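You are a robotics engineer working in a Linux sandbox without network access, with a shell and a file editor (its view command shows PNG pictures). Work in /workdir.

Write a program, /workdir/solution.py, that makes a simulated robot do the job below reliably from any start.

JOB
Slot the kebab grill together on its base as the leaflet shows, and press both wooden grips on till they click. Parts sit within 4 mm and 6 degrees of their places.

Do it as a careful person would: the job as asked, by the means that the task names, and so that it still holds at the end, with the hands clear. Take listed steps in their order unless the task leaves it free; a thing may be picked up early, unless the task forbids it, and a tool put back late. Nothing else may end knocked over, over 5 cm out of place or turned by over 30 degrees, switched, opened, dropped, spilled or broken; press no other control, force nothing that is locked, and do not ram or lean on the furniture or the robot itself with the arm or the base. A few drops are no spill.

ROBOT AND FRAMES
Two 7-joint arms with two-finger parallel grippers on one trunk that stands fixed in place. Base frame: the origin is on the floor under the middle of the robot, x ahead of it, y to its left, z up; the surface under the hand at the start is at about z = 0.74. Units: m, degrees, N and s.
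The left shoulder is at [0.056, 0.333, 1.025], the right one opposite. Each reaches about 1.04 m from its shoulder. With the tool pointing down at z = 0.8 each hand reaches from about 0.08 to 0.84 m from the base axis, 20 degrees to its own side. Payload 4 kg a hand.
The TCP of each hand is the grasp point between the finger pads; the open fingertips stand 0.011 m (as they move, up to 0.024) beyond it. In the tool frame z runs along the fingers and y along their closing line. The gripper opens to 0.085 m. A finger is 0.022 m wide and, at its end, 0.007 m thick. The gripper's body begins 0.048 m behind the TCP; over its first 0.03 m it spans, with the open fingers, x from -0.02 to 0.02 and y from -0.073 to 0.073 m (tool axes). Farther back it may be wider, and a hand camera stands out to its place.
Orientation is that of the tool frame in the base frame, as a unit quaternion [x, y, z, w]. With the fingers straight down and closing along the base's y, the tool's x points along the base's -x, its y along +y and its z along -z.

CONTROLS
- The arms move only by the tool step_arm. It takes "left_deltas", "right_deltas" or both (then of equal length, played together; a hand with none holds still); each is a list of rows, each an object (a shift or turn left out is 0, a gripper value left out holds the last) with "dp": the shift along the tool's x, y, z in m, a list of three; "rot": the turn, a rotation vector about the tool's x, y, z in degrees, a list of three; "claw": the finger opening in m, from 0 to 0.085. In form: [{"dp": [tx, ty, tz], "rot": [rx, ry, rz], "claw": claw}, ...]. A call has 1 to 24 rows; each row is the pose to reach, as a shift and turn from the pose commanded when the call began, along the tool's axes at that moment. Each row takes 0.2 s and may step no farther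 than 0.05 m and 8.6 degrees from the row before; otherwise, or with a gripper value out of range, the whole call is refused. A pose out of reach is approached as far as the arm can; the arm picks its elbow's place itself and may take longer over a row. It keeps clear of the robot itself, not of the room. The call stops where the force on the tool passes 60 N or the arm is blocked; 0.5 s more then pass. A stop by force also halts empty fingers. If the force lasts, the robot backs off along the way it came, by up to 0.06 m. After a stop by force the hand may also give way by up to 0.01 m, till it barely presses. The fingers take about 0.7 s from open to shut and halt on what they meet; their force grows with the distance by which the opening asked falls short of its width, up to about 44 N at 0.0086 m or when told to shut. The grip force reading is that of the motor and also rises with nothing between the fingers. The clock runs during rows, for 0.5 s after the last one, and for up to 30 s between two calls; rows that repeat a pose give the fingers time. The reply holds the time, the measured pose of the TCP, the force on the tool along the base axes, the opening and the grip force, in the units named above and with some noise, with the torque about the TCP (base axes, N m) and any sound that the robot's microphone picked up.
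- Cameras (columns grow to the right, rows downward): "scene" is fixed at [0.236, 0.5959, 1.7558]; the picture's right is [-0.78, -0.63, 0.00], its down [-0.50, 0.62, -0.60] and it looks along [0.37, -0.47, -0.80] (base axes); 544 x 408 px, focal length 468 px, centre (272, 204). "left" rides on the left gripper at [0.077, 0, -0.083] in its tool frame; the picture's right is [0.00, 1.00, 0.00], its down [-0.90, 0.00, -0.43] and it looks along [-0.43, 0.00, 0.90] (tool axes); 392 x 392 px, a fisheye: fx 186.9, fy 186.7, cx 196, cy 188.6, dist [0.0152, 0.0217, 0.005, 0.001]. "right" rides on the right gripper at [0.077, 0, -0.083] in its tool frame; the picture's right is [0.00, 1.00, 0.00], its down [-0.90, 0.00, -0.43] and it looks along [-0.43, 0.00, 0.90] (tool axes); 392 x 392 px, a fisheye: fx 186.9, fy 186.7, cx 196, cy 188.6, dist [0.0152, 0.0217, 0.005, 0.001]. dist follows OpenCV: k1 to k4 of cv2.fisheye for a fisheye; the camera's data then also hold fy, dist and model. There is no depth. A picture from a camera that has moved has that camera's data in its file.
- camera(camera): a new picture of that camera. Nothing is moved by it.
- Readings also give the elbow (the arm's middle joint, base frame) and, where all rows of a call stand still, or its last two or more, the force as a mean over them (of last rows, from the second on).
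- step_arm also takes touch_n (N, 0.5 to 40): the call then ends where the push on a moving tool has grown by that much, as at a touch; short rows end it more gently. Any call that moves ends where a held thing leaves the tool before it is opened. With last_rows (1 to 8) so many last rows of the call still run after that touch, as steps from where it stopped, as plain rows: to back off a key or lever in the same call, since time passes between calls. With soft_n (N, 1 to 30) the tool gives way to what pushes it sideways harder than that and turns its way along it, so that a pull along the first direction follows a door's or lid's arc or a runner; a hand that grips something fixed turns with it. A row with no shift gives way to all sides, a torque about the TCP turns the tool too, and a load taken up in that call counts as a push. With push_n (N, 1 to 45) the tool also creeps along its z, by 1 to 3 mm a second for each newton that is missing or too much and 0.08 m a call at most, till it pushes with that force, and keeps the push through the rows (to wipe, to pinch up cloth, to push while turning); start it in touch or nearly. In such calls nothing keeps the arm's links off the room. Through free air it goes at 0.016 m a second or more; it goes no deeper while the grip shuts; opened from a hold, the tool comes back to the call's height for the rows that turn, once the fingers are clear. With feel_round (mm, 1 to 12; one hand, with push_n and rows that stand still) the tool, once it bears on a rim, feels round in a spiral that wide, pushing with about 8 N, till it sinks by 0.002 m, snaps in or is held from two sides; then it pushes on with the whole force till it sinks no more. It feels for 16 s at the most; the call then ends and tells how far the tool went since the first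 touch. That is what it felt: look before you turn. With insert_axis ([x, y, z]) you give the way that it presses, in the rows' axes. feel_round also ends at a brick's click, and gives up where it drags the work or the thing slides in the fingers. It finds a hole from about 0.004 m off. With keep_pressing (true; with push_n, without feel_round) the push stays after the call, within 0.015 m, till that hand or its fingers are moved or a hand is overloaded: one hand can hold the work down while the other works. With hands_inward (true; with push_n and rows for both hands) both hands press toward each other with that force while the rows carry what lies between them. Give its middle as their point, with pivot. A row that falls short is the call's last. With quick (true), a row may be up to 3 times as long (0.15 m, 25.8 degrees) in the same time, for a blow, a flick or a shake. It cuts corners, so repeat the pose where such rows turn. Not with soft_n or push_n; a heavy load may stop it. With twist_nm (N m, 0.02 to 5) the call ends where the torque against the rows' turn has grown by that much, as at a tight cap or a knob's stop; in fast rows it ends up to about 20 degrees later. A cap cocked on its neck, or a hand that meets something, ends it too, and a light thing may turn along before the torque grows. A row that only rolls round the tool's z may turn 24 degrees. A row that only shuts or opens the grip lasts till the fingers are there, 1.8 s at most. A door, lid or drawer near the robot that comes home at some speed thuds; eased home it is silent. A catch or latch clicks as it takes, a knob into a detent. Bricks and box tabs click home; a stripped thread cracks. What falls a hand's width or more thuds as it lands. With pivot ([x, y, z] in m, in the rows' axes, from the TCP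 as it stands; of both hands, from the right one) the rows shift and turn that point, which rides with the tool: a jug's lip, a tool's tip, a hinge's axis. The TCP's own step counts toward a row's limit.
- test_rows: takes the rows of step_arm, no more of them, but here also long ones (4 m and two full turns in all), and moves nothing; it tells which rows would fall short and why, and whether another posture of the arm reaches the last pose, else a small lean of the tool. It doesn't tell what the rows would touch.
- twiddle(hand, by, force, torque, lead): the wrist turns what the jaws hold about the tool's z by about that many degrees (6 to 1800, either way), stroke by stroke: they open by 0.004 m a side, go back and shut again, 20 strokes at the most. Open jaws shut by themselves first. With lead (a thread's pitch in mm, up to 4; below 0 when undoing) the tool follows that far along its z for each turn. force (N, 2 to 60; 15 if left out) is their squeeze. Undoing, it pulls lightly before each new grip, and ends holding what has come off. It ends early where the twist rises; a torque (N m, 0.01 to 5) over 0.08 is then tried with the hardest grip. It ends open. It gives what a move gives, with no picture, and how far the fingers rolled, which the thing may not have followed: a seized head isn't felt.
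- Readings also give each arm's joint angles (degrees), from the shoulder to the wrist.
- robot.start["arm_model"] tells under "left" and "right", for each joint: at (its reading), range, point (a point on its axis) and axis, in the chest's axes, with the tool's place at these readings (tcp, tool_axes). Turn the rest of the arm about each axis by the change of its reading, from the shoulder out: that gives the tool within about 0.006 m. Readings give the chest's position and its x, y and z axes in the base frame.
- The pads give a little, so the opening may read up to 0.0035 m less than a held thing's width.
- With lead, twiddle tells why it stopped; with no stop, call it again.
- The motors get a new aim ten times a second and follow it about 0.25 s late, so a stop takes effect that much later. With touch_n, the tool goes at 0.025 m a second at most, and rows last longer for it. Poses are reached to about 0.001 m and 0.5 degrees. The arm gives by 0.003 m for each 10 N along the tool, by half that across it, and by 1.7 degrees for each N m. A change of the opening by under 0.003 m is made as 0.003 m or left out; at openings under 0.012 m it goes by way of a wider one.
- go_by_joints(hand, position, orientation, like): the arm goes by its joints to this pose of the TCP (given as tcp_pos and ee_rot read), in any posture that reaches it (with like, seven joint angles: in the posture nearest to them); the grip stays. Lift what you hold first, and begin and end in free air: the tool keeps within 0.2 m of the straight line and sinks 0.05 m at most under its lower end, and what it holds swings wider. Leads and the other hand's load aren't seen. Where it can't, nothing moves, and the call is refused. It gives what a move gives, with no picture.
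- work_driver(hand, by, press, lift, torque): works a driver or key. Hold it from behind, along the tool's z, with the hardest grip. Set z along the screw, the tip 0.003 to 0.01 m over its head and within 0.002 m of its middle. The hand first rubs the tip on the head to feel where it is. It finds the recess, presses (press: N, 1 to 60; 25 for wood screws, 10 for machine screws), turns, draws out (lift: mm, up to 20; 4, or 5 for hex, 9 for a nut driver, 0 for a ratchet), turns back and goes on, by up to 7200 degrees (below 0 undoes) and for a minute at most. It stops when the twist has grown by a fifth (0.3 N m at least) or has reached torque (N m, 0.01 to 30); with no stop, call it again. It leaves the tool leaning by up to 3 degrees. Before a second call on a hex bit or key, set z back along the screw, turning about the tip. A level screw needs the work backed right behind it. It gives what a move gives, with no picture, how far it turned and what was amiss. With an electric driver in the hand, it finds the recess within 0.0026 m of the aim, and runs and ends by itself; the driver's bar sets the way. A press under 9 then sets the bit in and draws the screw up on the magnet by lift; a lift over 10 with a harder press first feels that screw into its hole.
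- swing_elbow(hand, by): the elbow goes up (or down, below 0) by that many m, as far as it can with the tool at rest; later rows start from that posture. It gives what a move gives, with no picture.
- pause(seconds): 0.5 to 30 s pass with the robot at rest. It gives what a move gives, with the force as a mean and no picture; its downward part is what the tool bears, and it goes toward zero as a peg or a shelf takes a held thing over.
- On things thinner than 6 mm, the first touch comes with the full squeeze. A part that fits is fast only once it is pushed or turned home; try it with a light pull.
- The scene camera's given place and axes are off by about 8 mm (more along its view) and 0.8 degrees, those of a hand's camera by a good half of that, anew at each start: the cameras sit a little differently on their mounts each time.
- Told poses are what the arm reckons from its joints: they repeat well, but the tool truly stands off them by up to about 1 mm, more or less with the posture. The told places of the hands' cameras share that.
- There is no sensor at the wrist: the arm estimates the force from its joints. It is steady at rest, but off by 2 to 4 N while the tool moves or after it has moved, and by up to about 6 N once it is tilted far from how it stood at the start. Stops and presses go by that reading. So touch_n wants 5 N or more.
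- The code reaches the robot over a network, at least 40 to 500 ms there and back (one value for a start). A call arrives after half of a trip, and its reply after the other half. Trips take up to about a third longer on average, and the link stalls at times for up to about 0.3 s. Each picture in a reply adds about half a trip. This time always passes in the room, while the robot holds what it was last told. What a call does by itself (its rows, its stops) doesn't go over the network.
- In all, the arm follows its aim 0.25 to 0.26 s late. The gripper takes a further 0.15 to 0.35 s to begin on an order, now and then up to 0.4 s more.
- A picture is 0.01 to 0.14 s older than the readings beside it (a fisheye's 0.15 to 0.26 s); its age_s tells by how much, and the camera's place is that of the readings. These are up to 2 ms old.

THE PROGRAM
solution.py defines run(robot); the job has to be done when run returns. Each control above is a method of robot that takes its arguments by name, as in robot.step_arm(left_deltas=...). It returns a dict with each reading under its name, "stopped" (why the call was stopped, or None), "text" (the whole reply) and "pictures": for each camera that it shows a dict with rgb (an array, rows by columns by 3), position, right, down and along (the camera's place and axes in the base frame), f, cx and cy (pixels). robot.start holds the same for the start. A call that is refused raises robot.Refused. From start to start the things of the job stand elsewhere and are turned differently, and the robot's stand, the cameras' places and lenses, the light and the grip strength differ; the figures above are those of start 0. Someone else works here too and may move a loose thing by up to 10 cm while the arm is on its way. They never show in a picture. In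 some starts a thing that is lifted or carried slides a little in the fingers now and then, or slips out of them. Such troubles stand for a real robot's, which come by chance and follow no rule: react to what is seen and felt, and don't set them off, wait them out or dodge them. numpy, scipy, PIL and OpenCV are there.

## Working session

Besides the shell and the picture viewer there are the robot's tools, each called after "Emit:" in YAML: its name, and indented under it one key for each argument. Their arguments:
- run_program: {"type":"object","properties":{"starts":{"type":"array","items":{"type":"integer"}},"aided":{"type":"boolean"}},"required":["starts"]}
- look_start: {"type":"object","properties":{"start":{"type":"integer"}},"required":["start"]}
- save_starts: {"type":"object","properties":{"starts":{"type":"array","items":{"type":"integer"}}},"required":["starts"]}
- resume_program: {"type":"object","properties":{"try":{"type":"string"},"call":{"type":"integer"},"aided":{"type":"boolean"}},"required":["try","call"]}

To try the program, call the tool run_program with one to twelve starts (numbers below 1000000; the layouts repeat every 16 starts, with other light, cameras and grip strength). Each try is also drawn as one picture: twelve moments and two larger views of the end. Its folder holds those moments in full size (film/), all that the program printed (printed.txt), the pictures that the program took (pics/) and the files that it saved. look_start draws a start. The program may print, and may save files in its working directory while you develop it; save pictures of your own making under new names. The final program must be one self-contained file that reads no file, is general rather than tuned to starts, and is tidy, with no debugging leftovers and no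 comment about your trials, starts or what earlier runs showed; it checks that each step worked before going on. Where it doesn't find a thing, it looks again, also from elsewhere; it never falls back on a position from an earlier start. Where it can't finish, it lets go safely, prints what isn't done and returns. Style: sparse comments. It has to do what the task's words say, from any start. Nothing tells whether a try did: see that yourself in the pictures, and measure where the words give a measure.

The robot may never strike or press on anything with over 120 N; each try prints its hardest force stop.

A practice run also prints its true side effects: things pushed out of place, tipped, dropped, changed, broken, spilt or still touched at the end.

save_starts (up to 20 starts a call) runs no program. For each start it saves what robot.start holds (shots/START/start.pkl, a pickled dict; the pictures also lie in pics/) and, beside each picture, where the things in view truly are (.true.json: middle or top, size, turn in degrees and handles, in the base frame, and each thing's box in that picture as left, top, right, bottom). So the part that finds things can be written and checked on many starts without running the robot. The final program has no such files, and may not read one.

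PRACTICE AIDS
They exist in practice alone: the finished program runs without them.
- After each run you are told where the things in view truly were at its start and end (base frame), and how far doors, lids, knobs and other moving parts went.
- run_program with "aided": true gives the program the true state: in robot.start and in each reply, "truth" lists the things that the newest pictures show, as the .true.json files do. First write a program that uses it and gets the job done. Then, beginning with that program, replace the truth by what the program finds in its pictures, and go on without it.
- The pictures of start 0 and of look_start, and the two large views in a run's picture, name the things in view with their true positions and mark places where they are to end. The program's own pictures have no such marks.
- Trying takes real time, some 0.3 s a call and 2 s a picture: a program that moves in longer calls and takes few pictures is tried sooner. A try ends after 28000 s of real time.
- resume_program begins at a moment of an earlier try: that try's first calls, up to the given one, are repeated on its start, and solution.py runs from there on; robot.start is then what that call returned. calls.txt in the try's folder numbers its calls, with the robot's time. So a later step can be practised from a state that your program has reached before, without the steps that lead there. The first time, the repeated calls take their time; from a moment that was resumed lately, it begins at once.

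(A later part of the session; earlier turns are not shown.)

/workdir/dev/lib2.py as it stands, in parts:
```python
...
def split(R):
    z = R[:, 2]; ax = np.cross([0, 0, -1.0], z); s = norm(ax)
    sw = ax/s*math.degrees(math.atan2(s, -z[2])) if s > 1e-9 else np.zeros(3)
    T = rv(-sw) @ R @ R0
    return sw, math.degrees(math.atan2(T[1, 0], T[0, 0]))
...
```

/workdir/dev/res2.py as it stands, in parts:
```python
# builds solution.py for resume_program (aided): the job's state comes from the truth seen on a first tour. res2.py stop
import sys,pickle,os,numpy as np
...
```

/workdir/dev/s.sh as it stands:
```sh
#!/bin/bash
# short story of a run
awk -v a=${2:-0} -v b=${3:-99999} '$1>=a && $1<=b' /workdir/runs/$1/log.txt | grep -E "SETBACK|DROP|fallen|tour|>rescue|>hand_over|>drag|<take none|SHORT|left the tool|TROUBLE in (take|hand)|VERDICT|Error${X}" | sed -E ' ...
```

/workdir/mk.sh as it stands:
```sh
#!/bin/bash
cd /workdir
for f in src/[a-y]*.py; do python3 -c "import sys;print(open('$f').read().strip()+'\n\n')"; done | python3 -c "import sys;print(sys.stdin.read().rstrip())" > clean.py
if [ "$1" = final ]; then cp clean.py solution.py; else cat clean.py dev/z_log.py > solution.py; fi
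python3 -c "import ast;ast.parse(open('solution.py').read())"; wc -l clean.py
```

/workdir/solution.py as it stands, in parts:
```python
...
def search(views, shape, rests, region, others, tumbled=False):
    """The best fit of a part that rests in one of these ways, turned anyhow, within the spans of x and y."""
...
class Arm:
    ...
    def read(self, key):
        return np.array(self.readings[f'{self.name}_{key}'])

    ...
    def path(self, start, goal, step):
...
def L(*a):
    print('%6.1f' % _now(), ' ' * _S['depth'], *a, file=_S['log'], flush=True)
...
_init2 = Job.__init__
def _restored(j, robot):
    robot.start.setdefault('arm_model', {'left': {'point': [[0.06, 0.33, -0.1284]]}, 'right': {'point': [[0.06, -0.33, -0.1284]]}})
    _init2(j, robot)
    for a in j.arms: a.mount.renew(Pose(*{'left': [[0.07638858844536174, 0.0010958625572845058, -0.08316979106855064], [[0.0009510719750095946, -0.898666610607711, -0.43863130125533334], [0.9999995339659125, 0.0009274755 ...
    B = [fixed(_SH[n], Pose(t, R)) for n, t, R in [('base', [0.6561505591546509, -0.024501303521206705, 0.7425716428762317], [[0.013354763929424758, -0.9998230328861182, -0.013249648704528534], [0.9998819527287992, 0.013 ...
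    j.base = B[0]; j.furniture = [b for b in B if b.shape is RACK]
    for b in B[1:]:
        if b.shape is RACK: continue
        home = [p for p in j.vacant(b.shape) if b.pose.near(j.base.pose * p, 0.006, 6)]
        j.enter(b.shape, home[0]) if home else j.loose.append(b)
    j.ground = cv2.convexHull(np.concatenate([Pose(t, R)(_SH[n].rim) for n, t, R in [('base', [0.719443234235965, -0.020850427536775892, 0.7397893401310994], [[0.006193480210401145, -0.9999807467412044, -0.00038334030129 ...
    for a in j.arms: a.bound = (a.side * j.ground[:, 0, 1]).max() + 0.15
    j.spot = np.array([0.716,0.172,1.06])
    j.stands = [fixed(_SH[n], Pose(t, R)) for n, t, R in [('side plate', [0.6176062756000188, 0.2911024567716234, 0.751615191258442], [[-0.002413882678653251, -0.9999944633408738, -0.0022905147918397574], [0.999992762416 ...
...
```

```bash
cd /workdir && R=$(ls runs | tail -1); echo $R; X="|leant|<take|gauge" W=230 dev/s.sh $R
```

```text
045_start3
 388.8 tour 0
 388.8 fallen end plate None
 388.8 SETBACK Trouble('the end plate is not to be seen')
 517.5 tour 8
 517.5 fallen end plate None
 517.5 SETBACK Trouble('the end plate is not to be seen')
 646.7 tour 16
 646.7 fallen end plate ('end [ 0.573 -0.051 0.822] y89', '0.63', True, 'err [-127.6 -254.6 -5.6] t26/6')
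 693.5 <take none 1 gap 0.028
 731.2 <take none 2 gap 0.028
 754.4 <take none 3 gap 0.028
 787.3 <take none 4 gap 0.028
 803.1 <take none 4 gap 0.028
 841.2 <take left end [0.679 0.291 0.827] y90 w3 lean2 c0.0 gap 0.0028 force 19.8 span 0.630 [ 5. 48. 2. 63. -1. 67. -93.]
 861.4 gauge #35 off [ 6.9 -1.1 -38.3] [ 0.73 -2.19 -0.18] slid [-4.9 -0.7 -1.6] [-0.3 2.1 0. ] end 0.72/142 base 0.87/281 err [-1.3 0.4 2.9] t2/2
 866.4 gauge #37 off [ -0.1 -0.4 -39.8] [ 0.2 -0.21 -0.19] slid [-5.3 -1.1 -2.1] [-0.4 2.3 0.1] end 0.79/137 base 0.88/274 err [-0.7 0.3 1.9] t1/0
 920.6 TROUBLE in take the end plate is not where it was
 920.6 SETBACK Trouble('the end plate is not where it was')
1031.3 tour 44
1031.3 fallen end plate ('end [ 0.575 -0.053 0.819] y-86', '0.62', True, 'err [ -80.8 -143.1 -8.5] t1/151')
1031.3 >rescue left end [ 0.575 -0.053 0.819] y-86 w3 lean82 c0.2
1072.9 TROUBLE in take the end plate is not where it was
1072.9 SETBACK Trouble('the end plate is not where it was')
1186.0 tour 53
1186.0 fallen end plate None
1186.0 SETBACK Trouble('the end plate is not to be seen')
1326.3 tour 61
1326.3 fallen end plate ('end [ 0.578 -0.046 0.814] y87', '0.63', True, 'err [ -78.5 -136.2 -12.9] t1/17')
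1364.0 TROUBLE in take the end plate is not where it was
1364.0 SETBACK Trouble('the end plate is not where it was')
1470.9 tour 70
1470.9 fallen end plate None
1470.9 SETBACK Trouble('the end plate is not to be seen')
1608.9 tour 78
1608.9 fallen end plate None
1608.9 SETBACK Trouble('the end plate is not to be seen')
1744.0 tour 86
1744.0 fallen end plate ('end [0.666 0.209 0.802] y81', '0.85', True, 'err [-0.4 1.5 0.4] t57/57')
1744.0 >rescue left end [0.666 0.209 0.802] y81 w50 lean20 c11.6
1797.9 <take left end [0.666 0.209 0.804] y81 w50 lean19 c11.6 gap 0.05 force 21.6 span 0.671 [ 5. 59. -4. 49. -4. 90. 3.]
1800.6 * left [0.6158 0.2249 0.8941] F [ 3.6 -3. 0.6] gap 0.0409 ['stopped in row 6 (left hand): the held thing left the tool; the commanded pose is now the measured one'] [ 5. 57. -4. 46. -4. 95. 3.]
1800.6 SETBACK Trouble('the part slipped out of the fingers')
1808.0 VERDICT BAD 8 worst 423.5 end [ 1 -2 0] end [-118 7 -25] t57 side[-312 -42 -40] side[-313 21 -40] t2 char[ 290 -121 -55] wire[ 391 98 -129] wood[-156 -177 -149] t90 wood[ 111 22 -149] t90
```

```bash
cd /workdir && cat > dev/t44.py <<'E'
import glob,re,ast,os
tot=0
for f in sorted(glob.glob('/workdir/runs/*/log.txt')):
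    run=f.split('/')[-2]; L=open(f).read().split('\n')
    sol=open(f.replace('log.txt','solution.py')).read() if os.path.exists(f.replace('log.txt','solution.py')) else ''
    if '_restored' in sol: continue
    takes=sum('<take' in l and 'none' not in l for l in L); tot+=takes
    last=''
    for i,l in enumerate(L):
        if '<take' in l and 'none' not in l: last=l
        if 'left the tool' in l and ' * ' in l:
            m=re.search(r'<take (\w+) (\w+) ?(\[.*?\]).* (w\d+)',last)
            if not m or m.group(2)=='wood': continue
            pos=re.search(r'\* \w+ (\[.*?\])',l).group(1); row=re.search(r'in row (\d+)',l)
            nxt=[k for k in L[i:i+60] if 'fallen' in k or 'find ' in k]
            sb=[k for k in L[i:i+12] if 'SETBACK' in k]
            tr=''
            if sb and ') [(' in sb[0]:
                T=ast.literal_eval(sb[0][sb[0].index(') [(')+2:]); key={'end':'end','side':'side','char':'coal','wire':'wire'}.get(m.group(2),'base')
                tr=[(t[1],t[3]) for t in T if key in t[0]]
            print(run,m.group(2),m.group(4),'from',m.group(3),'at',pos,'dt %.0f'%(float(l.split()[0])-float(last.split()[0])),tr)
print(tot,'takes')
E
python3 dev/t44.py | sed -E 's/ +/ /g' | cut -c1-210
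```

```text
018_start16 char w3 from [ 0.553 -0.398 0.762] at [ 0.5521 -0.4003 0.8937] dt 3 [([0.554, -0.398, 0.761], 0)]
018_start16 wire w13 from [ 0.779 -0.254 0.759] at [ 0.6099 -0.0576 1.0168] dt 8 [([0.613, -0.184, 0.76], 179)]
018_start20 wire w13 from [ 0.658 -0.252 0.76 ] at [ 0.5274 -0.046 0.9447] dt 8 [([0.612, -0.127, 0.775], 15)]
018_start20 wire w13 from [ 0.612 -0.125 0.774] at [ 0.8423 -0.3404 0.8655] dt 336 
018_start20 wire w13 from [ 0.612 -0.125 0.774] at [ 0.8491 -0.3368 0.889 ] dt 460 [([0.862, -0.569, 0.759], 0)]
018_start21 wire w13 from [ 0.672 -0.372 0.759] at [ 0.6113 -0.1684 0.9692] dt 4 [([0.642, -0.258, 0.759], 0)]
018_start22 char w3 from [ 0.56 -0.173 0.761] at [ 0.5593 -0.17 0.9002] dt 4 [([0.562, -0.174, 0.761], 0)]
018_start22 char w3 from [ 0.563 -0.174 0.761] at [ 0.563 -0.1718 0.8928] dt 3 [([0.563, -0.173, 0.761], 0)]
019_start10 end w3 from [0.647 0.341 0.828] at [0.6181 0.2382 1.0636] dt 4 [([0.579, 0.342, 0.827], 2), ([0.707, 0.235, 0.761], 75)]
019_start16 wire w56 from [ 0.758 -0.255 0.759] at [ 0.7398 -0.2546 0.7848] dt 2 [([0.757, -0.255, 0.759], 0)]
019_start20 end w3 from [0.533 0.289 0.827] at [0.5875 0.1558 1.0638] dt 4 [([0.686, 0.174, 0.762], 88), ([0.41, 0.037, 0.827], 0)]
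019_start21 wire w56 from [ 0.673 -0.372 0.759] at [0.5806 0.0686 0.9699] dt 7 [([0.583, 0.069, 0.887], 0)]
019_start22 end w3 from [0.748 0.44 0.827] at [0.7376 0.401 1.0651] dt 4 [([0.682, 0.44, 0.827], 0), ([0.753, 0.488, 0.815], 6)]
028_start1 side w80 from [0.49 0.236 0.771] at [ 0.4916 -0.0272 1.0164] dt 175 
028_start1 end w3 from [0.551 0.15 0.836] at [0.56 0.153 1.0301] dt 3 [([0.547, 0.158, 0.836], 7), ([0.547, -0.072, 0.836], 7)]
028_start3 end w3 from [0.682 0.291 0.827] at [0.6816 0.2908 1.002 ] dt 3 [([0.685, 0.293, 0.827], 2), ([0.625, -0.05, 0.767], 88)]
028_start3 side w80 from [0.543 0.036 0.767] at [0.5891 0.0393 1.0205] dt 182 
029_start0 end w3 from [0.746 0.341 0.827] at [0.7413 0.3354 1.0661] dt 4 [([0.682, 0.34, 0.827], 0), ([0.827, 0.381, 0.748], 95)]
029_start0 end w3 from [0.681 0.341 0.827] at [0.677 0.3327 1.0645] dt 4 [([0.68, 0.344, 0.827], 1), ([0.827, 0.381, 0.748], 95)]
029_start0 end w3 from [0.68 0.346 0.827] at [0.5686 0.157 1.1048] dt 46 
029_start3 side w3 from [0.569 0.154 0.758] at [0.5093 0.1216 0.9113] dt 81 
033_start39 wire w56 from [ 0.6 -0.475 0.759] at [ 0.5977 -0.1843 0.9679] dt 6 [([0.611, -0.233, 0.899], 21)]
033_start41 side w3 from [0.452 0.439 0.792] at [0.4535 0.4394 0.9643] dt 3 [([0.454, 0.442, 0.792], 0), ([0.563, 0.125, 0.832], 0)]
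034_start11 side w3 from [0.569 0.34 0.793] at [0.5781 0.3144 0.9935] dt 4 [([0.587, 0.013, 0.832], 0), ([0.568, 0.334, 0.792], 0)]
034_start11 side w3 from [0.569 0.333 0.796] at [0.5749 0.3162 0.9952] dt 4 [([0.587, 0.013, 0.832], 0), ([0.568, 0.333, 0.792], 0)]
034_start11 side w3 from [0.569 0.331 0.792] at [0.5677 0.337 0.9764] dt 4 [([0.587, 0.013, 0.832], 0), ([0.568, 0.336, 0.792], 1)]
034_start2 end w3 from [0.748 0.29 0.827] at [0.7447 0.2834 1.0657] dt 4 [([0.679, 0.29, 0.827], 2), ([0.814, 0.368, 0.762], 74)]
034_start2 end w50 from [0.815 0.368 0.764] at [0.7526 0.4607 0.8069] dt 4 [([0.679, 0.29, 0.827], 2), ([0.812, 0.435, 0.752], 91)]
034_start8 side w3 from [0.454 0.389 0.792] at [0.4554 0.3879 0.9794] dt 3 [([0.454, 0.39, 0.792], 0), ([0.518, 0.39, 0.792], 0)]
034_start8 side w80 from [0.554 0.029 0.772] at [0.5347 0.0015 1.0341] dt 7 [([0.554, 0.02, 0.771], 90), ([0.575, 0.183, 0.832], 0)]
764 takes
```

```bash
cd /workdir && ./mk.sh && cp -r src src_046
```

```text
1780 clean.py
```

Emit:
run_program:
  starts: [48,49,50,51,52,53,54,55,56,57,58,59]
  aided: true

```text
start 48: the program ran to its end; ended at 1507 s after 939 calls; force stops 0; side effects: none; picture: runs/046_start48/film.png
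truly, at the start (base frame, m): grill base middle [0.721, 0.007, 0.758], turned 177.0 degrees; grill end plate middle [0.682, 0.34, 0.827], turned 0.0 degrees; grill end plate middle [0.746, 0.34, 0.827], turned 0.0 degrees; grill side plate middle [0.554, 0.34, 0.792], turned -90.0 degrees; grill side plate middle [0.618, 0.34, 0.792], turned -90.0 degrees; charcoal plate middle [0.571, -0.324, 0.761], turned 73.0 degrees; wire grid middle [0.78, -0.255, 0.759], turned 90.0 degrees; wooden grip middle [0.494, 0.004, 0.751], turned 159.0 degrees; wooden grip middle [0.505, -0.113, 0.751], turned 96.0 degrees
truly, at the end (base frame, m): grill base middle [0.618, 0.027, 0.758], turned 177.0 degrees; grill end plate middle [0.733, 0.022, 0.827], turned 177.0 degrees; grill end plate middle [0.503, 0.033, 0.827], turned 177.0 degrees; grill side plate middle [0.621, 0.092, 0.832], turned 178.0 degrees; grill side plate middle [0.615, -0.037, 0.832], turned 177.0 degrees; charcoal plate middle [0.618, 0.027, 0.816], turned -3.0 degrees; wire grid middle [0.618, 0.028, 0.887], turned 177.0 degrees; wooden grip middle [0.733, 0.022, 0.9], turned 177.0 degrees; wooden grip middle [0.504, 0.033, 0.9], turned 177.0 degrees
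The grill is put together.

start 49: the program ran to its end; ended at 2316 s after 1234 calls; force stops 0; side effects: none; picture: runs/046_start49/film.png
truly, at the start (base frame, m): grill base middle [0.555, 0.038, 0.758], turned -90.0 degrees; grill end plate middle [0.532, 0.39, 0.827], turned 0.0 degrees; grill end plate middle [0.596, 0.39, 0.827], turned 0.0 degrees; grill side plate middle [0.404, 0.39, 0.792], turned -90.0 degrees; grill side plate middle [0.468, 0.39, 0.792], turned -90.0 degrees; charcoal plate middle [0.397, -0.285, 0.761], turned -105.0 degrees; wire grid middle [0.606, -0.283, 0.759], turned -100.0 degrees; wooden grip middle [0.403, 0.025, 0.751], turned -98.0 degrees; wooden grip middle [0.329, -0.006, 0.751], turned -4.0 degrees; leaflet middle [0.849, -0.081, 0.873], turned -85.0 degrees
truly, at the end (base frame, m): grill base middle [0.555, 0.038, 0.758], turned -90.0 degrees; grill end plate middle [0.554, 0.153, 0.827], turned -90.0 degrees; grill end plate middle [0.555, -0.077, 0.827], turned -90.0 degrees; grill side plate middle [0.619, 0.038, 0.832], turned 90.0 degrees; grill side plate middle [0.49, 0.038, 0.832], turned 90.0 degrees; charcoal plate middle [0.556, 0.038, 0.816], turned -90.0 degrees; wire grid middle [0.556, 0.038, 0.887], turned -90.0 degrees; wooden grip middle [0.554, 0.153, 0.9], turned 90.0 degrees; wooden grip middle [0.555, -0.077, 0.9], turned 90.0 degrees
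Setback: the part slipped out of the fingers
Setback: the part slipped out of the fingers
Setback: the part slipped out of the fingers
Setback: the part slipped out of the fingers
Setback: the part slipped out of the fingers
The grill is put together.

start 50: the program ran to its end; ended at 1384 s after 906 calls; force stops 0; side effects: none; picture: runs/046_start50/film.png
truly, at the start (base frame, m): grill base middle [0.663, -0.05, 0.758], turned -96.0 degrees; grill end plate middle [0.682, 0.29, 0.827], turned 0.0 degrees; grill end plate middle [0.746, 0.29, 0.827], turned 0.0 degrees; grill side plate middle [0.554, 0.29, 0.792], turned -90.0 degrees; grill side plate middle [0.618, 0.29, 0.792], turned -90.0 degrees; charcoal plate middle [0.528, -0.351, 0.761], turned -98.0 degrees; wire grid middle [0.736, -0.419, 0.759], turned -74.0 degrees; wooden grip middle [0.822, -0.063, 0.751], turned 139.0 degrees; wooden grip middle [0.516, -0.154, 0.751], turned -3.0 degrees
truly, at the end (base frame, m): grill base middle [0.663, -0.05, 0.758], turned -96.0 degrees; grill end plate middle [0.65, -0.164, 0.827], turned -96.0 degrees; grill end plate middle [0.675, 0.064, 0.827], turned 84.0 degrees; grill side plate middle [0.726, -0.057, 0.832], turned -96.0 degrees; grill side plate middle [0.599, -0.043, 0.832], turned -96.0 degrees; charcoal plate middle [0.663, -0.05, 0.816], turned -96.0 degrees; wire grid middle [0.663, -0.049, 0.887], turned -96.0 degrees; wooden grip middle [0.675, 0.064, 0.9], turned -96.0 degrees; wooden grip middle [0.65, -0.164, 0.9], turned 84.0 degrees
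The grill is put together.

start 51: the program ran to its end; ended at 1292 s after 896 calls; force stops 0; side effects: none; picture: runs/046_start51/film.png
truly, at the start (base frame, m): grill base middle [0.719, -0.021, 0.758], turned -90.0 degrees; grill end plate middle [0.682, 0.29, 0.827], turned 0.0 degrees; grill end plate middle [0.746, 0.29, 0.827], turned 0.0 degrees; grill side plate middle [0.554, 0.29, 0.792], turned -90.0 degrees; grill side plate middle [0.618, 0.29, 0.792], turned -90.0 degrees; charcoal plate middle [0.53, -0.312, 0.761], turned -83.0 degrees; wire grid middle [0.747, -0.417, 0.759], turned 116.0 degrees; wooden grip middle [0.484, 0.25, 0.751], turned -13.0 degrees; wooden grip middle [0.563, -0.066, 0.751], turned 47.0 degrees
truly, at the end (base frame, m): grill base middle [0.658, -0.024, 0.758], turned -91.0 degrees; grill end plate middle [0.66, 0.091, 0.827], turned -91.0 degrees; grill end plate middle [0.657, -0.139, 0.827], turned 89.0 degrees; grill side plate middle [0.723, -0.026, 0.832], turned -91.0 degrees; grill side plate middle [0.594, -0.023, 0.832], turned 89.0 degrees; charcoal plate middle [0.658, -0.023, 0.816], turned -91.0 degrees; wire grid middle [0.658, -0.022, 0.887], turned 89.0 degrees; wooden grip middle [0.66, 0.091, 0.9], turned -91.0 degrees; wooden grip middle [0.657, -0.139, 0.9], turned 89.0 degrees
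The grill is put together.

start 52: the program ran to its end; ended at 1596 s after 1012 calls; force stops 0; side effects: none; picture: runs/046_start52/film.png
truly, at the start (base frame, m): grill base middle [0.525, 0.031, 0.758], turned 177.0 degrees; grill end plate middle [0.532, 0.29, 0.827], turned 0.0 degrees; grill end plate middle [0.596, 0.29, 0.827], turned 0.0 degrees; grill side plate middle [0.404, 0.29, 0.792], turned -90.0 degrees; grill side plate middle [0.468, 0.29, 0.792], turned -90.0 degrees; charcoal plate middle [0.438, -0.432, 0.761], turned -87.0 degrees; wire grid middle [0.659, -0.253, 0.759], turned -101.0 degrees; wooden grip middle [0.345, 0.198, 0.751], turned 62.0 degrees; wooden grip middle [0.501, -0.248, 0.751], turned 35.0 degrees; leaflet middle [0.876, -0.222, 0.873], turned -91.0 degrees
truly, at the end (base frame, m): grill base middle [0.525, 0.031, 0.758], turned 177.0 degrees; grill end plate middle [0.41, 0.037, 0.827], turned 177.0 degrees; grill end plate middle [0.64, 0.025, 0.827], turned 177.0 degrees; grill side plate middle [0.528, 0.096, 0.832], turned -3.0 degrees; grill side plate middle [0.522, -0.033, 0.832], turned 177.0 degrees; charcoal plate middle [0.524, 0.031, 0.816], turned 177.0 degrees; wire grid middle [0.525, 0.031, 0.887], turned -3.0 degrees; wooden grip middle [0.41, 0.037, 0.9], turned 177.0 degrees; wooden grip middle [0.64, 0.025, 0.9], turned -3.0 degrees
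Setback: the part slipped out of the fingers
Setback: the part slipped out of the fingers
Setback: the wooden grip does not sit right
The grill is put together.

start 53: the program ran to its end; ended at 1258 s after 845 calls; force stops 0; side effects: none; picture: runs/046_start53/film.png
truly, at the start (base frame, m): grill base middle [0.58, 0.068, 0.758], turned 85.0 degrees; grill end plate middle [0.582, 0.39, 0.827], turned 0.0 degrees; grill end plate middle [0.646, 0.39, 0.827], turned 0.0 degrees; grill side plate middle [0.454, 0.39, 0.792], turned -90.0 degrees; grill side plate middle [0.518, 0.39, 0.792], turned -90.0 degrees; charcoal plate middle [0.434, -0.257, 0.761], turned -97.0 degrees; wire grid middle [0.673, -0.372, 0.759], turned 5.0 degrees; wooden grip middle [0.377, 0.199, 0.751], turned -132.0 degrees; wooden grip middle [0.43, 0.107, 0.751], turned -167.0 degrees
truly, at the end (base frame, m): grill base middle [0.58, 0.068, 0.758], turned 85.0 degrees; grill end plate middle [0.591, 0.183, 0.827], turned -95.0 degrees; grill end plate middle [0.571, -0.046, 0.827], turned -95.0 degrees; grill side plate middle [0.517, 0.074, 0.832], turned -95.0 degrees; grill side plate middle [0.644, 0.062, 0.832], turned -95.0 degrees; charcoal plate middle [0.58, 0.069, 0.816], turned -95.0 degrees; wire grid middle [0.581, 0.069, 0.887], turned 85.0 degrees; wooden grip middle [0.571, -0.046, 0.9], turned 85.0 degrees; wooden grip middle [0.591, 0.183, 0.9], turned -95.0 degrees
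The grill is put together.

start 54: the program ran to its end; ended at 1344 s after 981 calls; force stops 0; side effects: none; picture: runs/046_start54/film.png
truly, at the start (base frame, m): grill base middle [0.68, 0.12, 0.758], turned -90.0 degrees; grill end plate middle [0.682, 0.44, 0.827], turned 0.0 degrees; grill end plate middle [0.746, 0.44, 0.827], turned 0.0 degrees; grill side plate middle [0.554, 0.44, 0.792], turned -90.0 degrees; grill side plate middle [0.618, 0.44, 0.792], turned -90.0 degrees; charcoal plate middle [0.559, -0.173, 0.761], turned -79.0 degrees; wire grid middle [0.797, -0.159, 0.759], turned 91.0 degrees; wooden grip middle [0.487, 0.285, 0.751], turned -138.0 degrees; wooden grip middle [0.52, 0.187, 0.751], turned 143.0 degrees
truly, at the end (base frame, m): grill base middle [0.627, 0.114, 0.758], turned -90.0 degrees; grill end plate middle [0.627, 0.229, 0.827], turned -90.0 degrees; grill end plate middle [0.627, -0.001, 0.827], turned -90.0 degrees; grill side plate middle [0.562, 0.114, 0.832], turned -90.0 degrees; grill side plate middle [0.691, 0.114, 0.832], turned 90.0 degrees; charcoal plate middle [0.628, 0.115, 0.816], turned -90.0 degrees; wire grid middle [0.627, 0.113, 0.887], turned 90.0 degrees; wooden grip middle [0.627, -0.001, 0.9], turned 90.0 degrees; wooden grip middle [0.627, 0.229, 0.9], turned -90.0 degrees
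The grill is put together.

start 55: the program ran to its end; ended at 1213 s after 801 calls; force stops 0; side effects: none; picture: runs/046_start55/film.png
truly, at the start (base frame, m): grill base middle [0.597, -0.118, 0.758], turned 77.0 degrees; grill end plate middle [0.532, 0.24, 0.827], turned 0.0 degrees; grill end plate middle [0.596, 0.24, 0.827], turned 0.0 degrees; grill side plate middle [0.404, 0.24, 0.792], turned -90.0 degrees; grill side plate middle [0.468, 0.24, 0.792], turned -90.0 degrees; charcoal plate middle [0.39, -0.419, 0.761], turned -90.0 degrees; wire grid middle [0.602, -0.475, 0.759], turned -165.0 degrees; wooden grip middle [0.4, -0.097, 0.751], turned -50.0 degrees; wooden grip middle [0.401, -0.215, 0.751], turned -70.0 degrees; leaflet middle [0.87, -0.307, 0.873], turned -86.0 degrees
truly, at the end (base frame, m): grill base middle [0.597, -0.118, 0.758], turned 77.0 degrees; grill end plate middle [0.571, -0.229, 0.827], turned -103.0 degrees; grill end plate middle [0.623, -0.005, 0.827], turned -103.0 degrees; grill side plate middle [0.66, -0.132, 0.832], turned -103.0 degrees; grill side plate middle [0.535, -0.103, 0.832], turned -103.0 degrees; charcoal plate middle [0.598, -0.118, 0.816], turned -103.0 degrees; wire grid middle [0.598, -0.117, 0.887], turned -103.0 degrees; wooden grip middle [0.623, -0.006, 0.9], turned -104.0 degrees; wooden grip middle [0.571, -0.229, 0.9], turned 77.0 degrees
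The grill is put together.

start 56: the program ran to its end; ended at 1232 s after 800 calls; force stops 0; side effects: none; picture: runs/046_start56/film.png
truly, at the start (base frame, m): grill base middle [0.567, 0.119, 0.758], turned 172.0 degrees; grill end plate middle [0.582, 0.39, 0.827], turned 0.0 degrees; grill end plate middle [0.646, 0.39, 0.827], turned 0.0 degrees; grill side plate middle [0.454, 0.39, 0.792], turned -90.0 degrees; grill side plate middle [0.518, 0.39, 0.792], turned -90.0 degrees; charcoal plate middle [0.427, -0.238, 0.761], turned -81.0 degrees; wire grid middle [0.669, -0.271, 0.759], turned -77.0 degrees; wooden grip middle [0.629, -0.082, 0.751], turned 145.0 degrees; wooden grip middle [0.484, -0.061, 0.751], turned -124.0 degrees; leaflet middle [0.892, -0.175, 0.873], turned -90.0 degrees
truly, at the end (base frame, m): grill base middle [0.567, 0.119, 0.758], turned 172.0 degrees; grill end plate middle [0.453, 0.135, 0.827], turned 172.0 degrees; grill end plate middle [0.681, 0.105, 0.827], turned -7.0 degrees; grill side plate middle [0.575, 0.184, 0.832], turned 172.0 degrees; grill side plate middle [0.559, 0.056, 0.832], turned 173.0 degrees; charcoal plate middle [0.568, 0.12, 0.816], turned 172.0 degrees; wire grid middle [0.566, 0.12, 0.887], turned -8.0 degrees; wooden grip middle [0.68, 0.105, 0.9], turned 173.0 degrees; wooden grip middle [0.453, 0.135, 0.9], turned 172.0 degrees
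The grill is put together.

start 57: the program ran to its end; ended at 1557 s after 1010 calls; force stops 0; side effects: none; picture: runs/046_start57/film.png
truly, at the start (base frame, m): grill base middle [0.601, 0.118, 0.758], turned -103.0 degrees; grill end plate middle [0.582, 0.44, 0.827], turned 0.0 degrees; grill end plate middle [0.646, 0.44, 0.827], turned 0.0 degrees; grill side plate middle [0.454, 0.44, 0.792], turned -90.0 degrees; grill side plate middle [0.518, 0.44, 0.792], turned -90.0 degrees; charcoal plate middle [0.468, -0.235, 0.761], turned 71.0 degrees; wire grid middle [0.684, -0.238, 0.759], turned -78.0 degrees; wooden grip middle [0.399, 0.148, 0.751], turned -99.0 degrees; wooden grip middle [0.421, -0.043, 0.751], turned -179.0 degrees
truly, at the end (base frame, m): grill base middle [0.601, 0.106, 0.758], turned -103.0 degrees; grill end plate middle [0.626, 0.218, 0.827], turned -102.0 degrees; grill end plate middle [0.576, -0.006, 0.827], turned -102.0 degrees; grill side plate middle [0.664, 0.092, 0.832], turned -102.0 degrees; grill side plate middle [0.539, 0.119, 0.832], turned -102.0 degrees; charcoal plate middle [0.6, 0.105, 0.816], turned 77.0 degrees; wire grid middle [0.601, 0.106, 0.887], turned -102.0 degrees; wooden grip middle [0.576, -0.006, 0.9], turned -102.0 degrees; wooden grip middle [0.625, 0.217, 0.9], turned -102.0 degrees
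Setback: the part slipped out of the fingers
Setback: the part slipped out of the fingers
The grill is put together.

start 58: the program ran to its end; ended at 1879 s after 1096 calls; force stops 0; side effects: none; picture: runs/046_start58/film.png
truly, at the start (base frame, m): grill base middle [0.529, 0.021, 0.758], turned 89.0 degrees; grill end plate middle [0.582, 0.34, 0.827], turned 0.0 degrees; grill end plate middle [0.646, 0.34, 0.827], turned 0.0 degrees; grill side plate middle [0.454, 0.34, 0.792], turned -90.0 degrees; grill side plate middle [0.518, 0.34, 0.792], turned -90.0 degrees; charcoal plate middle [0.447, -0.333, 0.761], turned -87.0 degrees; wire grid middle [0.626, -0.338, 0.759], turned 90.0 degrees; wooden grip middle [0.379, 0.073, 0.751], turned -45.0 degrees; wooden grip middle [0.705, 0.111, 0.751], turned -129.0 degrees; leaflet middle [0.871, -0.163, 0.873], turned -93.0 degrees
truly, at the end (base frame, m): grill base middle [0.529, 0.021, 0.758], turned 89.0 degrees; grill end plate middle [0.527, -0.094, 0.827], turned -91.0 degrees; grill end plate middle [0.531, 0.135, 0.827], turned -91.0 degrees; grill side plate middle [0.593, 0.02, 0.832], turned -91.0 degrees; grill side plate middle [0.465, 0.022, 0.832], turned 89.0 degrees; charcoal plate middle [0.53, 0.02, 0.816], turned -91.0 degrees; wire grid middle [0.529, 0.022, 0.887], turned 89.0 degrees; wooden grip middle [0.527, -0.094, 0.9], turned 89.0 degrees; wooden grip middle [0.531, 0.135, 0.9], turned -90.0 degrees
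Setback: the part slipped out of the fingers
Setback: the part slipped out of the fingers
Setback: the part slipped out of the fingers
The grill is put together.

start 59: the program ran to its end; ended at 1181 s after 757 calls; force stops 0; side effects: none; picture: runs/046_start59/film.png
truly, at the start (base frame, m): grill base middle [0.651, 0.017, 0.758], turned 93.0 degrees; grill end plate middle [0.632, 0.34, 0.827], turned 0.0 degrees; grill end plate middle [0.696, 0.34, 0.827], turned 0.0 degrees; grill side plate middle [0.504, 0.34, 0.792], turned -90.0 degrees; grill side plate middle [0.568, 0.34, 0.792], turned -90.0 degrees; charcoal plate middle [0.492, -0.299, 0.761], turned -88.0 degrees; wire grid middle [0.675, -0.308, 0.759], turned -93.0 degrees; wooden grip middle [0.468, 0.105, 0.751], turned -147.0 degrees; wooden grip middle [0.45, -0.039, 0.751], turned -54.0 degrees
truly, at the end (base frame, m): grill base middle [0.651, 0.017, 0.758], turned 93.0 degrees; grill end plate middle [0.644, 0.132, 0.827], turned -87.0 degrees; grill end plate middle [0.658, -0.098, 0.827], turned -87.0 degrees; grill side plate middle [0.588, 0.013, 0.832], turned 93.0 degrees; grill side plate middle [0.715, 0.021, 0.832], turned 93.0 degrees; charcoal plate middle [0.652, 0.017, 0.816], turned -87.0 degrees; wire grid middle [0.652, 0.016, 0.887], turned -87.0 degrees; wooden grip middle [0.644, 0.132, 0.9], turned 93.0 degrees; wooden grip middle [0.658, -0.098, 0.9], turned 93.0 degrees
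The grill is put together.
```

```bash
cd /workdir && for r in runs/046_*; do echo "$r $(grep -c leant $r/log.txt) leant, $(grep -c SHORT $r/log.txt) short, $(grep -c '<take none' $r/log.txt) none, $(grep -c recentre $r/log.txt) rec $(grep VERDICT $r/log.txt | cut -c8-36)"; done; for s in 49 52 57 58; do echo == $s; W=150 dev/s.sh 046_start$s | grep -v "TROUBLE\|SETBACK Trouble('the part\| tour \|VERDICT"; done
```

```text
runs/046_start48 0 leant, 0 short, 4 none, 0 rec  VERDICT OK 8 worst 1.3 end [
runs/046_start49 0 leant, 1 short, 1 none, 0 rec  VERDICT OK 8 worst 1.3 end [
runs/046_start50 0 leant, 0 short, 1 none, 0 rec  VERDICT OK 8 worst 1.7 end [
runs/046_start51 0 leant, 0 short, 0 none, 0 rec  VERDICT OK 8 worst 2.2 end [
runs/046_start52 0 leant, 0 short, 0 none, 0 rec  VERDICT OK 8 worst 1.0 end [
runs/046_start53 0 leant, 2 short, 5 none, 0 rec  VERDICT OK 8 worst 1.8 end [
runs/046_start54 0 leant, 0 short, 3 none, 2 rec  VERDICT OK 8 worst 1.4 end [
runs/046_start55 0 leant, 0 short, 0 none, 0 rec  VERDICT OK 8 worst 1.6 end [
runs/046_start56 0 leant, 0 short, 5 none, 0 rec  VERDICT OK 8 worst 2.2 end [
runs/046_start57 0 leant, 0 short, 4 none, 0 rec  VERDICT OK 8 worst 2.1 end [
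runs/046_start58 0 leant, 0 short, 4 none, 0 rec  VERDICT OK 8 worst 1.4 end [
runs/046_start59 0 leant, 0 short, 1 none, 0 rec  VERDICT OK 8 worst 2.0 end [
== 49
 368.9 * left [0.4843 0.2586 0.9955] F [0.2 1.4 1.7] gap 0.0 ['heard: thud', 'stopped in row 12 (left hand): the held thing left the tool; the command
 489.1 fallen side plate ('side[0.459 0.305 0.795] y-90', '0.86', True, 'err [-0.9 -0.2 3.9] t12/12')
 489.1 >rescue right side[0.459 0.305 0.795] y-90 w79 lean69 c6.5
 563.0 <take none 1 gap 0.0852
 563.0 >rescue left side[0.459 0.305 0.792] y-90 w3 lean18 c11.3
 627.7 >hand_over left side[0.46 0.306 0.797] y-90 w3 lean66 c11.3 right side[0.58 0.05 1.021] y90 w3 lean90 c0.0
 640.8 * SHORT left from [0.4724 0.2011 1.0194] to [0.4724 0.2011 1.2451] [-0.2 -0.26 -0.95] at [0.4734 0.2016 1.221 ] [-0.2 -0.26 -0.94] off 0.3 7 [-
 664.0 >hand_over left side[0.46 0.306 0.797] y-90 w3 lean58 c11.3 right side[0.58 0.05 1.021] y90 w3 lean90 c0.0
 674.2 * right [ 0.6156 -0.0188 0.9886] F [ 2.6 -4.6 0.5] gap 0.0324 ['heard: thud', 'stopped (left hand): the held thing left the tool; the commanded
 795.7 fallen side plate ('side[ 0.697 -0.076 0.746] y79', '0.99', True, 'err [-0.7 -0.2 -0.1] t90/89')
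 795.7 >rescue right side[ 0.697 -0.076 0.746] y79 w80 lean2 c8.7
 854.2 >hand_over right side[ 0.697 -0.077 0.747] y79 w80 lean80 c8.7 left side[ 0.48 -0.1 1.052] y60 w3 lean45 c0.0
 884.0 >hand_over right side[ 0.697 -0.077 0.747] y79 w80 lean58 c8.7 left side[0.48 0.05 0.97] y60 w3 lean0 c0.0
1058.5 * left [0.4713 0.38 0.9947] F [-0.6 -0.1 0.7] gap 0.0 ['heard: thud', 'stopped in row 7 (left hand): the held thing left the tool; the commande
1175.1 fallen side plate ('side[0.466 0.39 0.793] y-90', '0.89', True, 'err [-2. 0.8 0.8] t0/0')
1227.8 * left [0.4727 0.2889 0.9964] F [0.6 0.2 0.6] gap 0.0 ['stopped in row 10 (left hand): the held thing left the tool; the commanded pose is now 
1340.9 fallen side plate ('side[0.467 0.347 0.795] y90', '0.92', True, 'err [-0.9 0.2 3.2] t0/0')
1635.7 * right [ 0.5869 -0.1724 0.9709] F [ 1.5 -2.3 -0.3] gap 0.0472 ['heard: thud', 'stopped in row 11 (right hand): the held thing left the tool; t
1754.0 fallen wire grid ('wire[ 0.594 -0.224 0.773] y171', '0.82', True, 'err [-1.1 -0.4 -1.9] t8/8')
== 52
 361.2 * left [0.4156 0.2693 0.9955] F [-1.1 0.5 -0.5] gap 0.0 ['heard: thud', 'stopped in row 8 (left hand): the held thing left the tool; the comman
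 468.4 fallen side plate ('side[0.429 0.289 0.798] y97', '0.91', True, 'err [-0.9 -0.1 0.2] t33/32')
 468.4 >rescue right side[0.429 0.289 0.798] y97 w80 lean59 c5.1
 536.8 >hand_over right side[0.429 0.289 0.798] y97 w80 lean60 c5.1 left side[0.48 0.05 1.042] y-173 w3 lean34 c5.0
 685.9 * left [0.4812 0.22 0.9953] F [-0.4 -0.6 -0.9] gap 0.0 ['heard: thud', 'stopped in row 10 (left hand): the held thing left the tool; the comman
 789.3 fallen side plate ('side[0.505 0.284 0.778] y76', '0.99', True, 'err [-1.7 0.1 0.8] t90/89')
 789.3 >rescue left side[0.505 0.284 0.778] y76 w80 lean1 c2.0
 839.8 >hand_over left side[0.506 0.284 0.778] y76 w80 lean0 c2.0 right side[ 0.48 -0.1 1.042] y-7 w3 lean34 c5.0
1285.9 SETBACK Trouble('the wooden grip does not sit right')
== 57
 112.3 >drag base[0.602 0.117 0.758] y77 P[0.602 0.097 0.739] y77 
 597.3 <take none 1 gap 0.03
 614.3 <take none 1 gap 0.03
 654.8 * right [ 0.4508 -0.3105 0.8998] F [ 0.5 0.8 -0.7] gap 0.0 ['stopped in row 4 (right hand): the held thing left the tool; the commanded pose is
 760.6 fallen charcoal plate ('char[ 0.452 -0.309 0.762] y71', '0.99', False, 'err [ 1.4 -0.3 0.5] t0/0')
1003.2 * right [0.3993 0.1458 0.7922] F [-0.8 1.3 -2.4] gap 0.0164 ['stopped in row 5 (right hand): the held thing left the tool; the commanded pose i
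1112.6 fallen wooden grip ('wood[0.399 0.144 0.751] y175', '0.97', False, 'err [-0.3 0.1 0.2] t90/90')
1139.8 <take none 1 gap 0.0468
1357.6 <take none 1 gap 0.046
== 58
 190.8 * left [0.6468 0.3396 1.0515] F [-0.7 1.3 1.3] gap 0.0 ['stopped in row 6 (left hand): the held thing left the tool; the commanded pose is now 
 301.8 fallen end plate ('end [0.647 0.342 0.827] y90', '0.87', False, 'err [ 0.6 -0.2 0. ] t0/0')
 341.5 * left [0.5822 0.3397 1.034 ] F [-0.2 1.1 1.8] gap 0.0 ['stopped in row 5 (left hand): the held thing left the tool; the commanded pose is now 
 462.4 fallen end plate ('end [0.646 0.342 0.827] y90', '0.81', False, 'err [-0.2 0.5 -0.1] t0/0')
 462.4 fallen end plate ('end [0.579 0.282 0.815] y91', '0.80', True, 'err [-0.6 0.1 -0. ] t3/2')
 950.7 * right [ 0.4491 -0.3347 0.929 ] F [-0.5 0.8 -0.1] gap 0.0 ['stopped in row 5 (right hand): the held thing left the tool; the commanded pose is
1067.4 fallen charcoal plate ('char[ 0.451 -0.334 0.762] y93', '0.98', False, 'err [0.4 0.1 0.6] t0/0')
1518.6 <take none 0 gap 0.0461
1718.4 <take none 1 gap 0.0463
1736.3 <take none 1 gap 0.0463
1761.5 <take none 2 gap 0.0463
```

```bash
cd /workdir && ls && cat mk.sh && wc -l src/*.py && ls runs | tail -20 && diff -r src src_046 && echo same
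```

```text
clean.py
dev
mk.sh
pics
runs
shots
solution.py
src
src_017
src_018
src_019
src_025
src_028
src_033
src_034
src_046
start0
v
#!/bin/bash
cd /workdir
for f in src/[a-y]*.py; do python3 -c "import sys;print(open('$f').read().strip()+'\n\n')"; done | python3 -c "import sys;print(sys.stdin.read().rstrip())" > clean.py
if [ "$1" = final ]; then cp clean.py solution.py; else cat clean.py dev/z_log.py > solution.py; fi
python3 -c "import ast;ast.parse(open('solution.py').read())"; wc -l clean.py
   87 src/a_geom.py
  142 src/b_shapes.py
  219 src/c_sight.py
  164 src/d_search.py
  197 src/e_arm.py
  252 src/f_bench.py
  380 src/g_hand.py
  333 src/h_job.py
 1774 total
038_start45
039_start44
040_start44
041_start45
042_start45
043_start10
044_start2
045_start3
046_start48
046_start49
046_start50
046_start51
046_start52
046_start53
046_start54
046_start55
046_start56
046_start57
046_start58
046_start59
same
```

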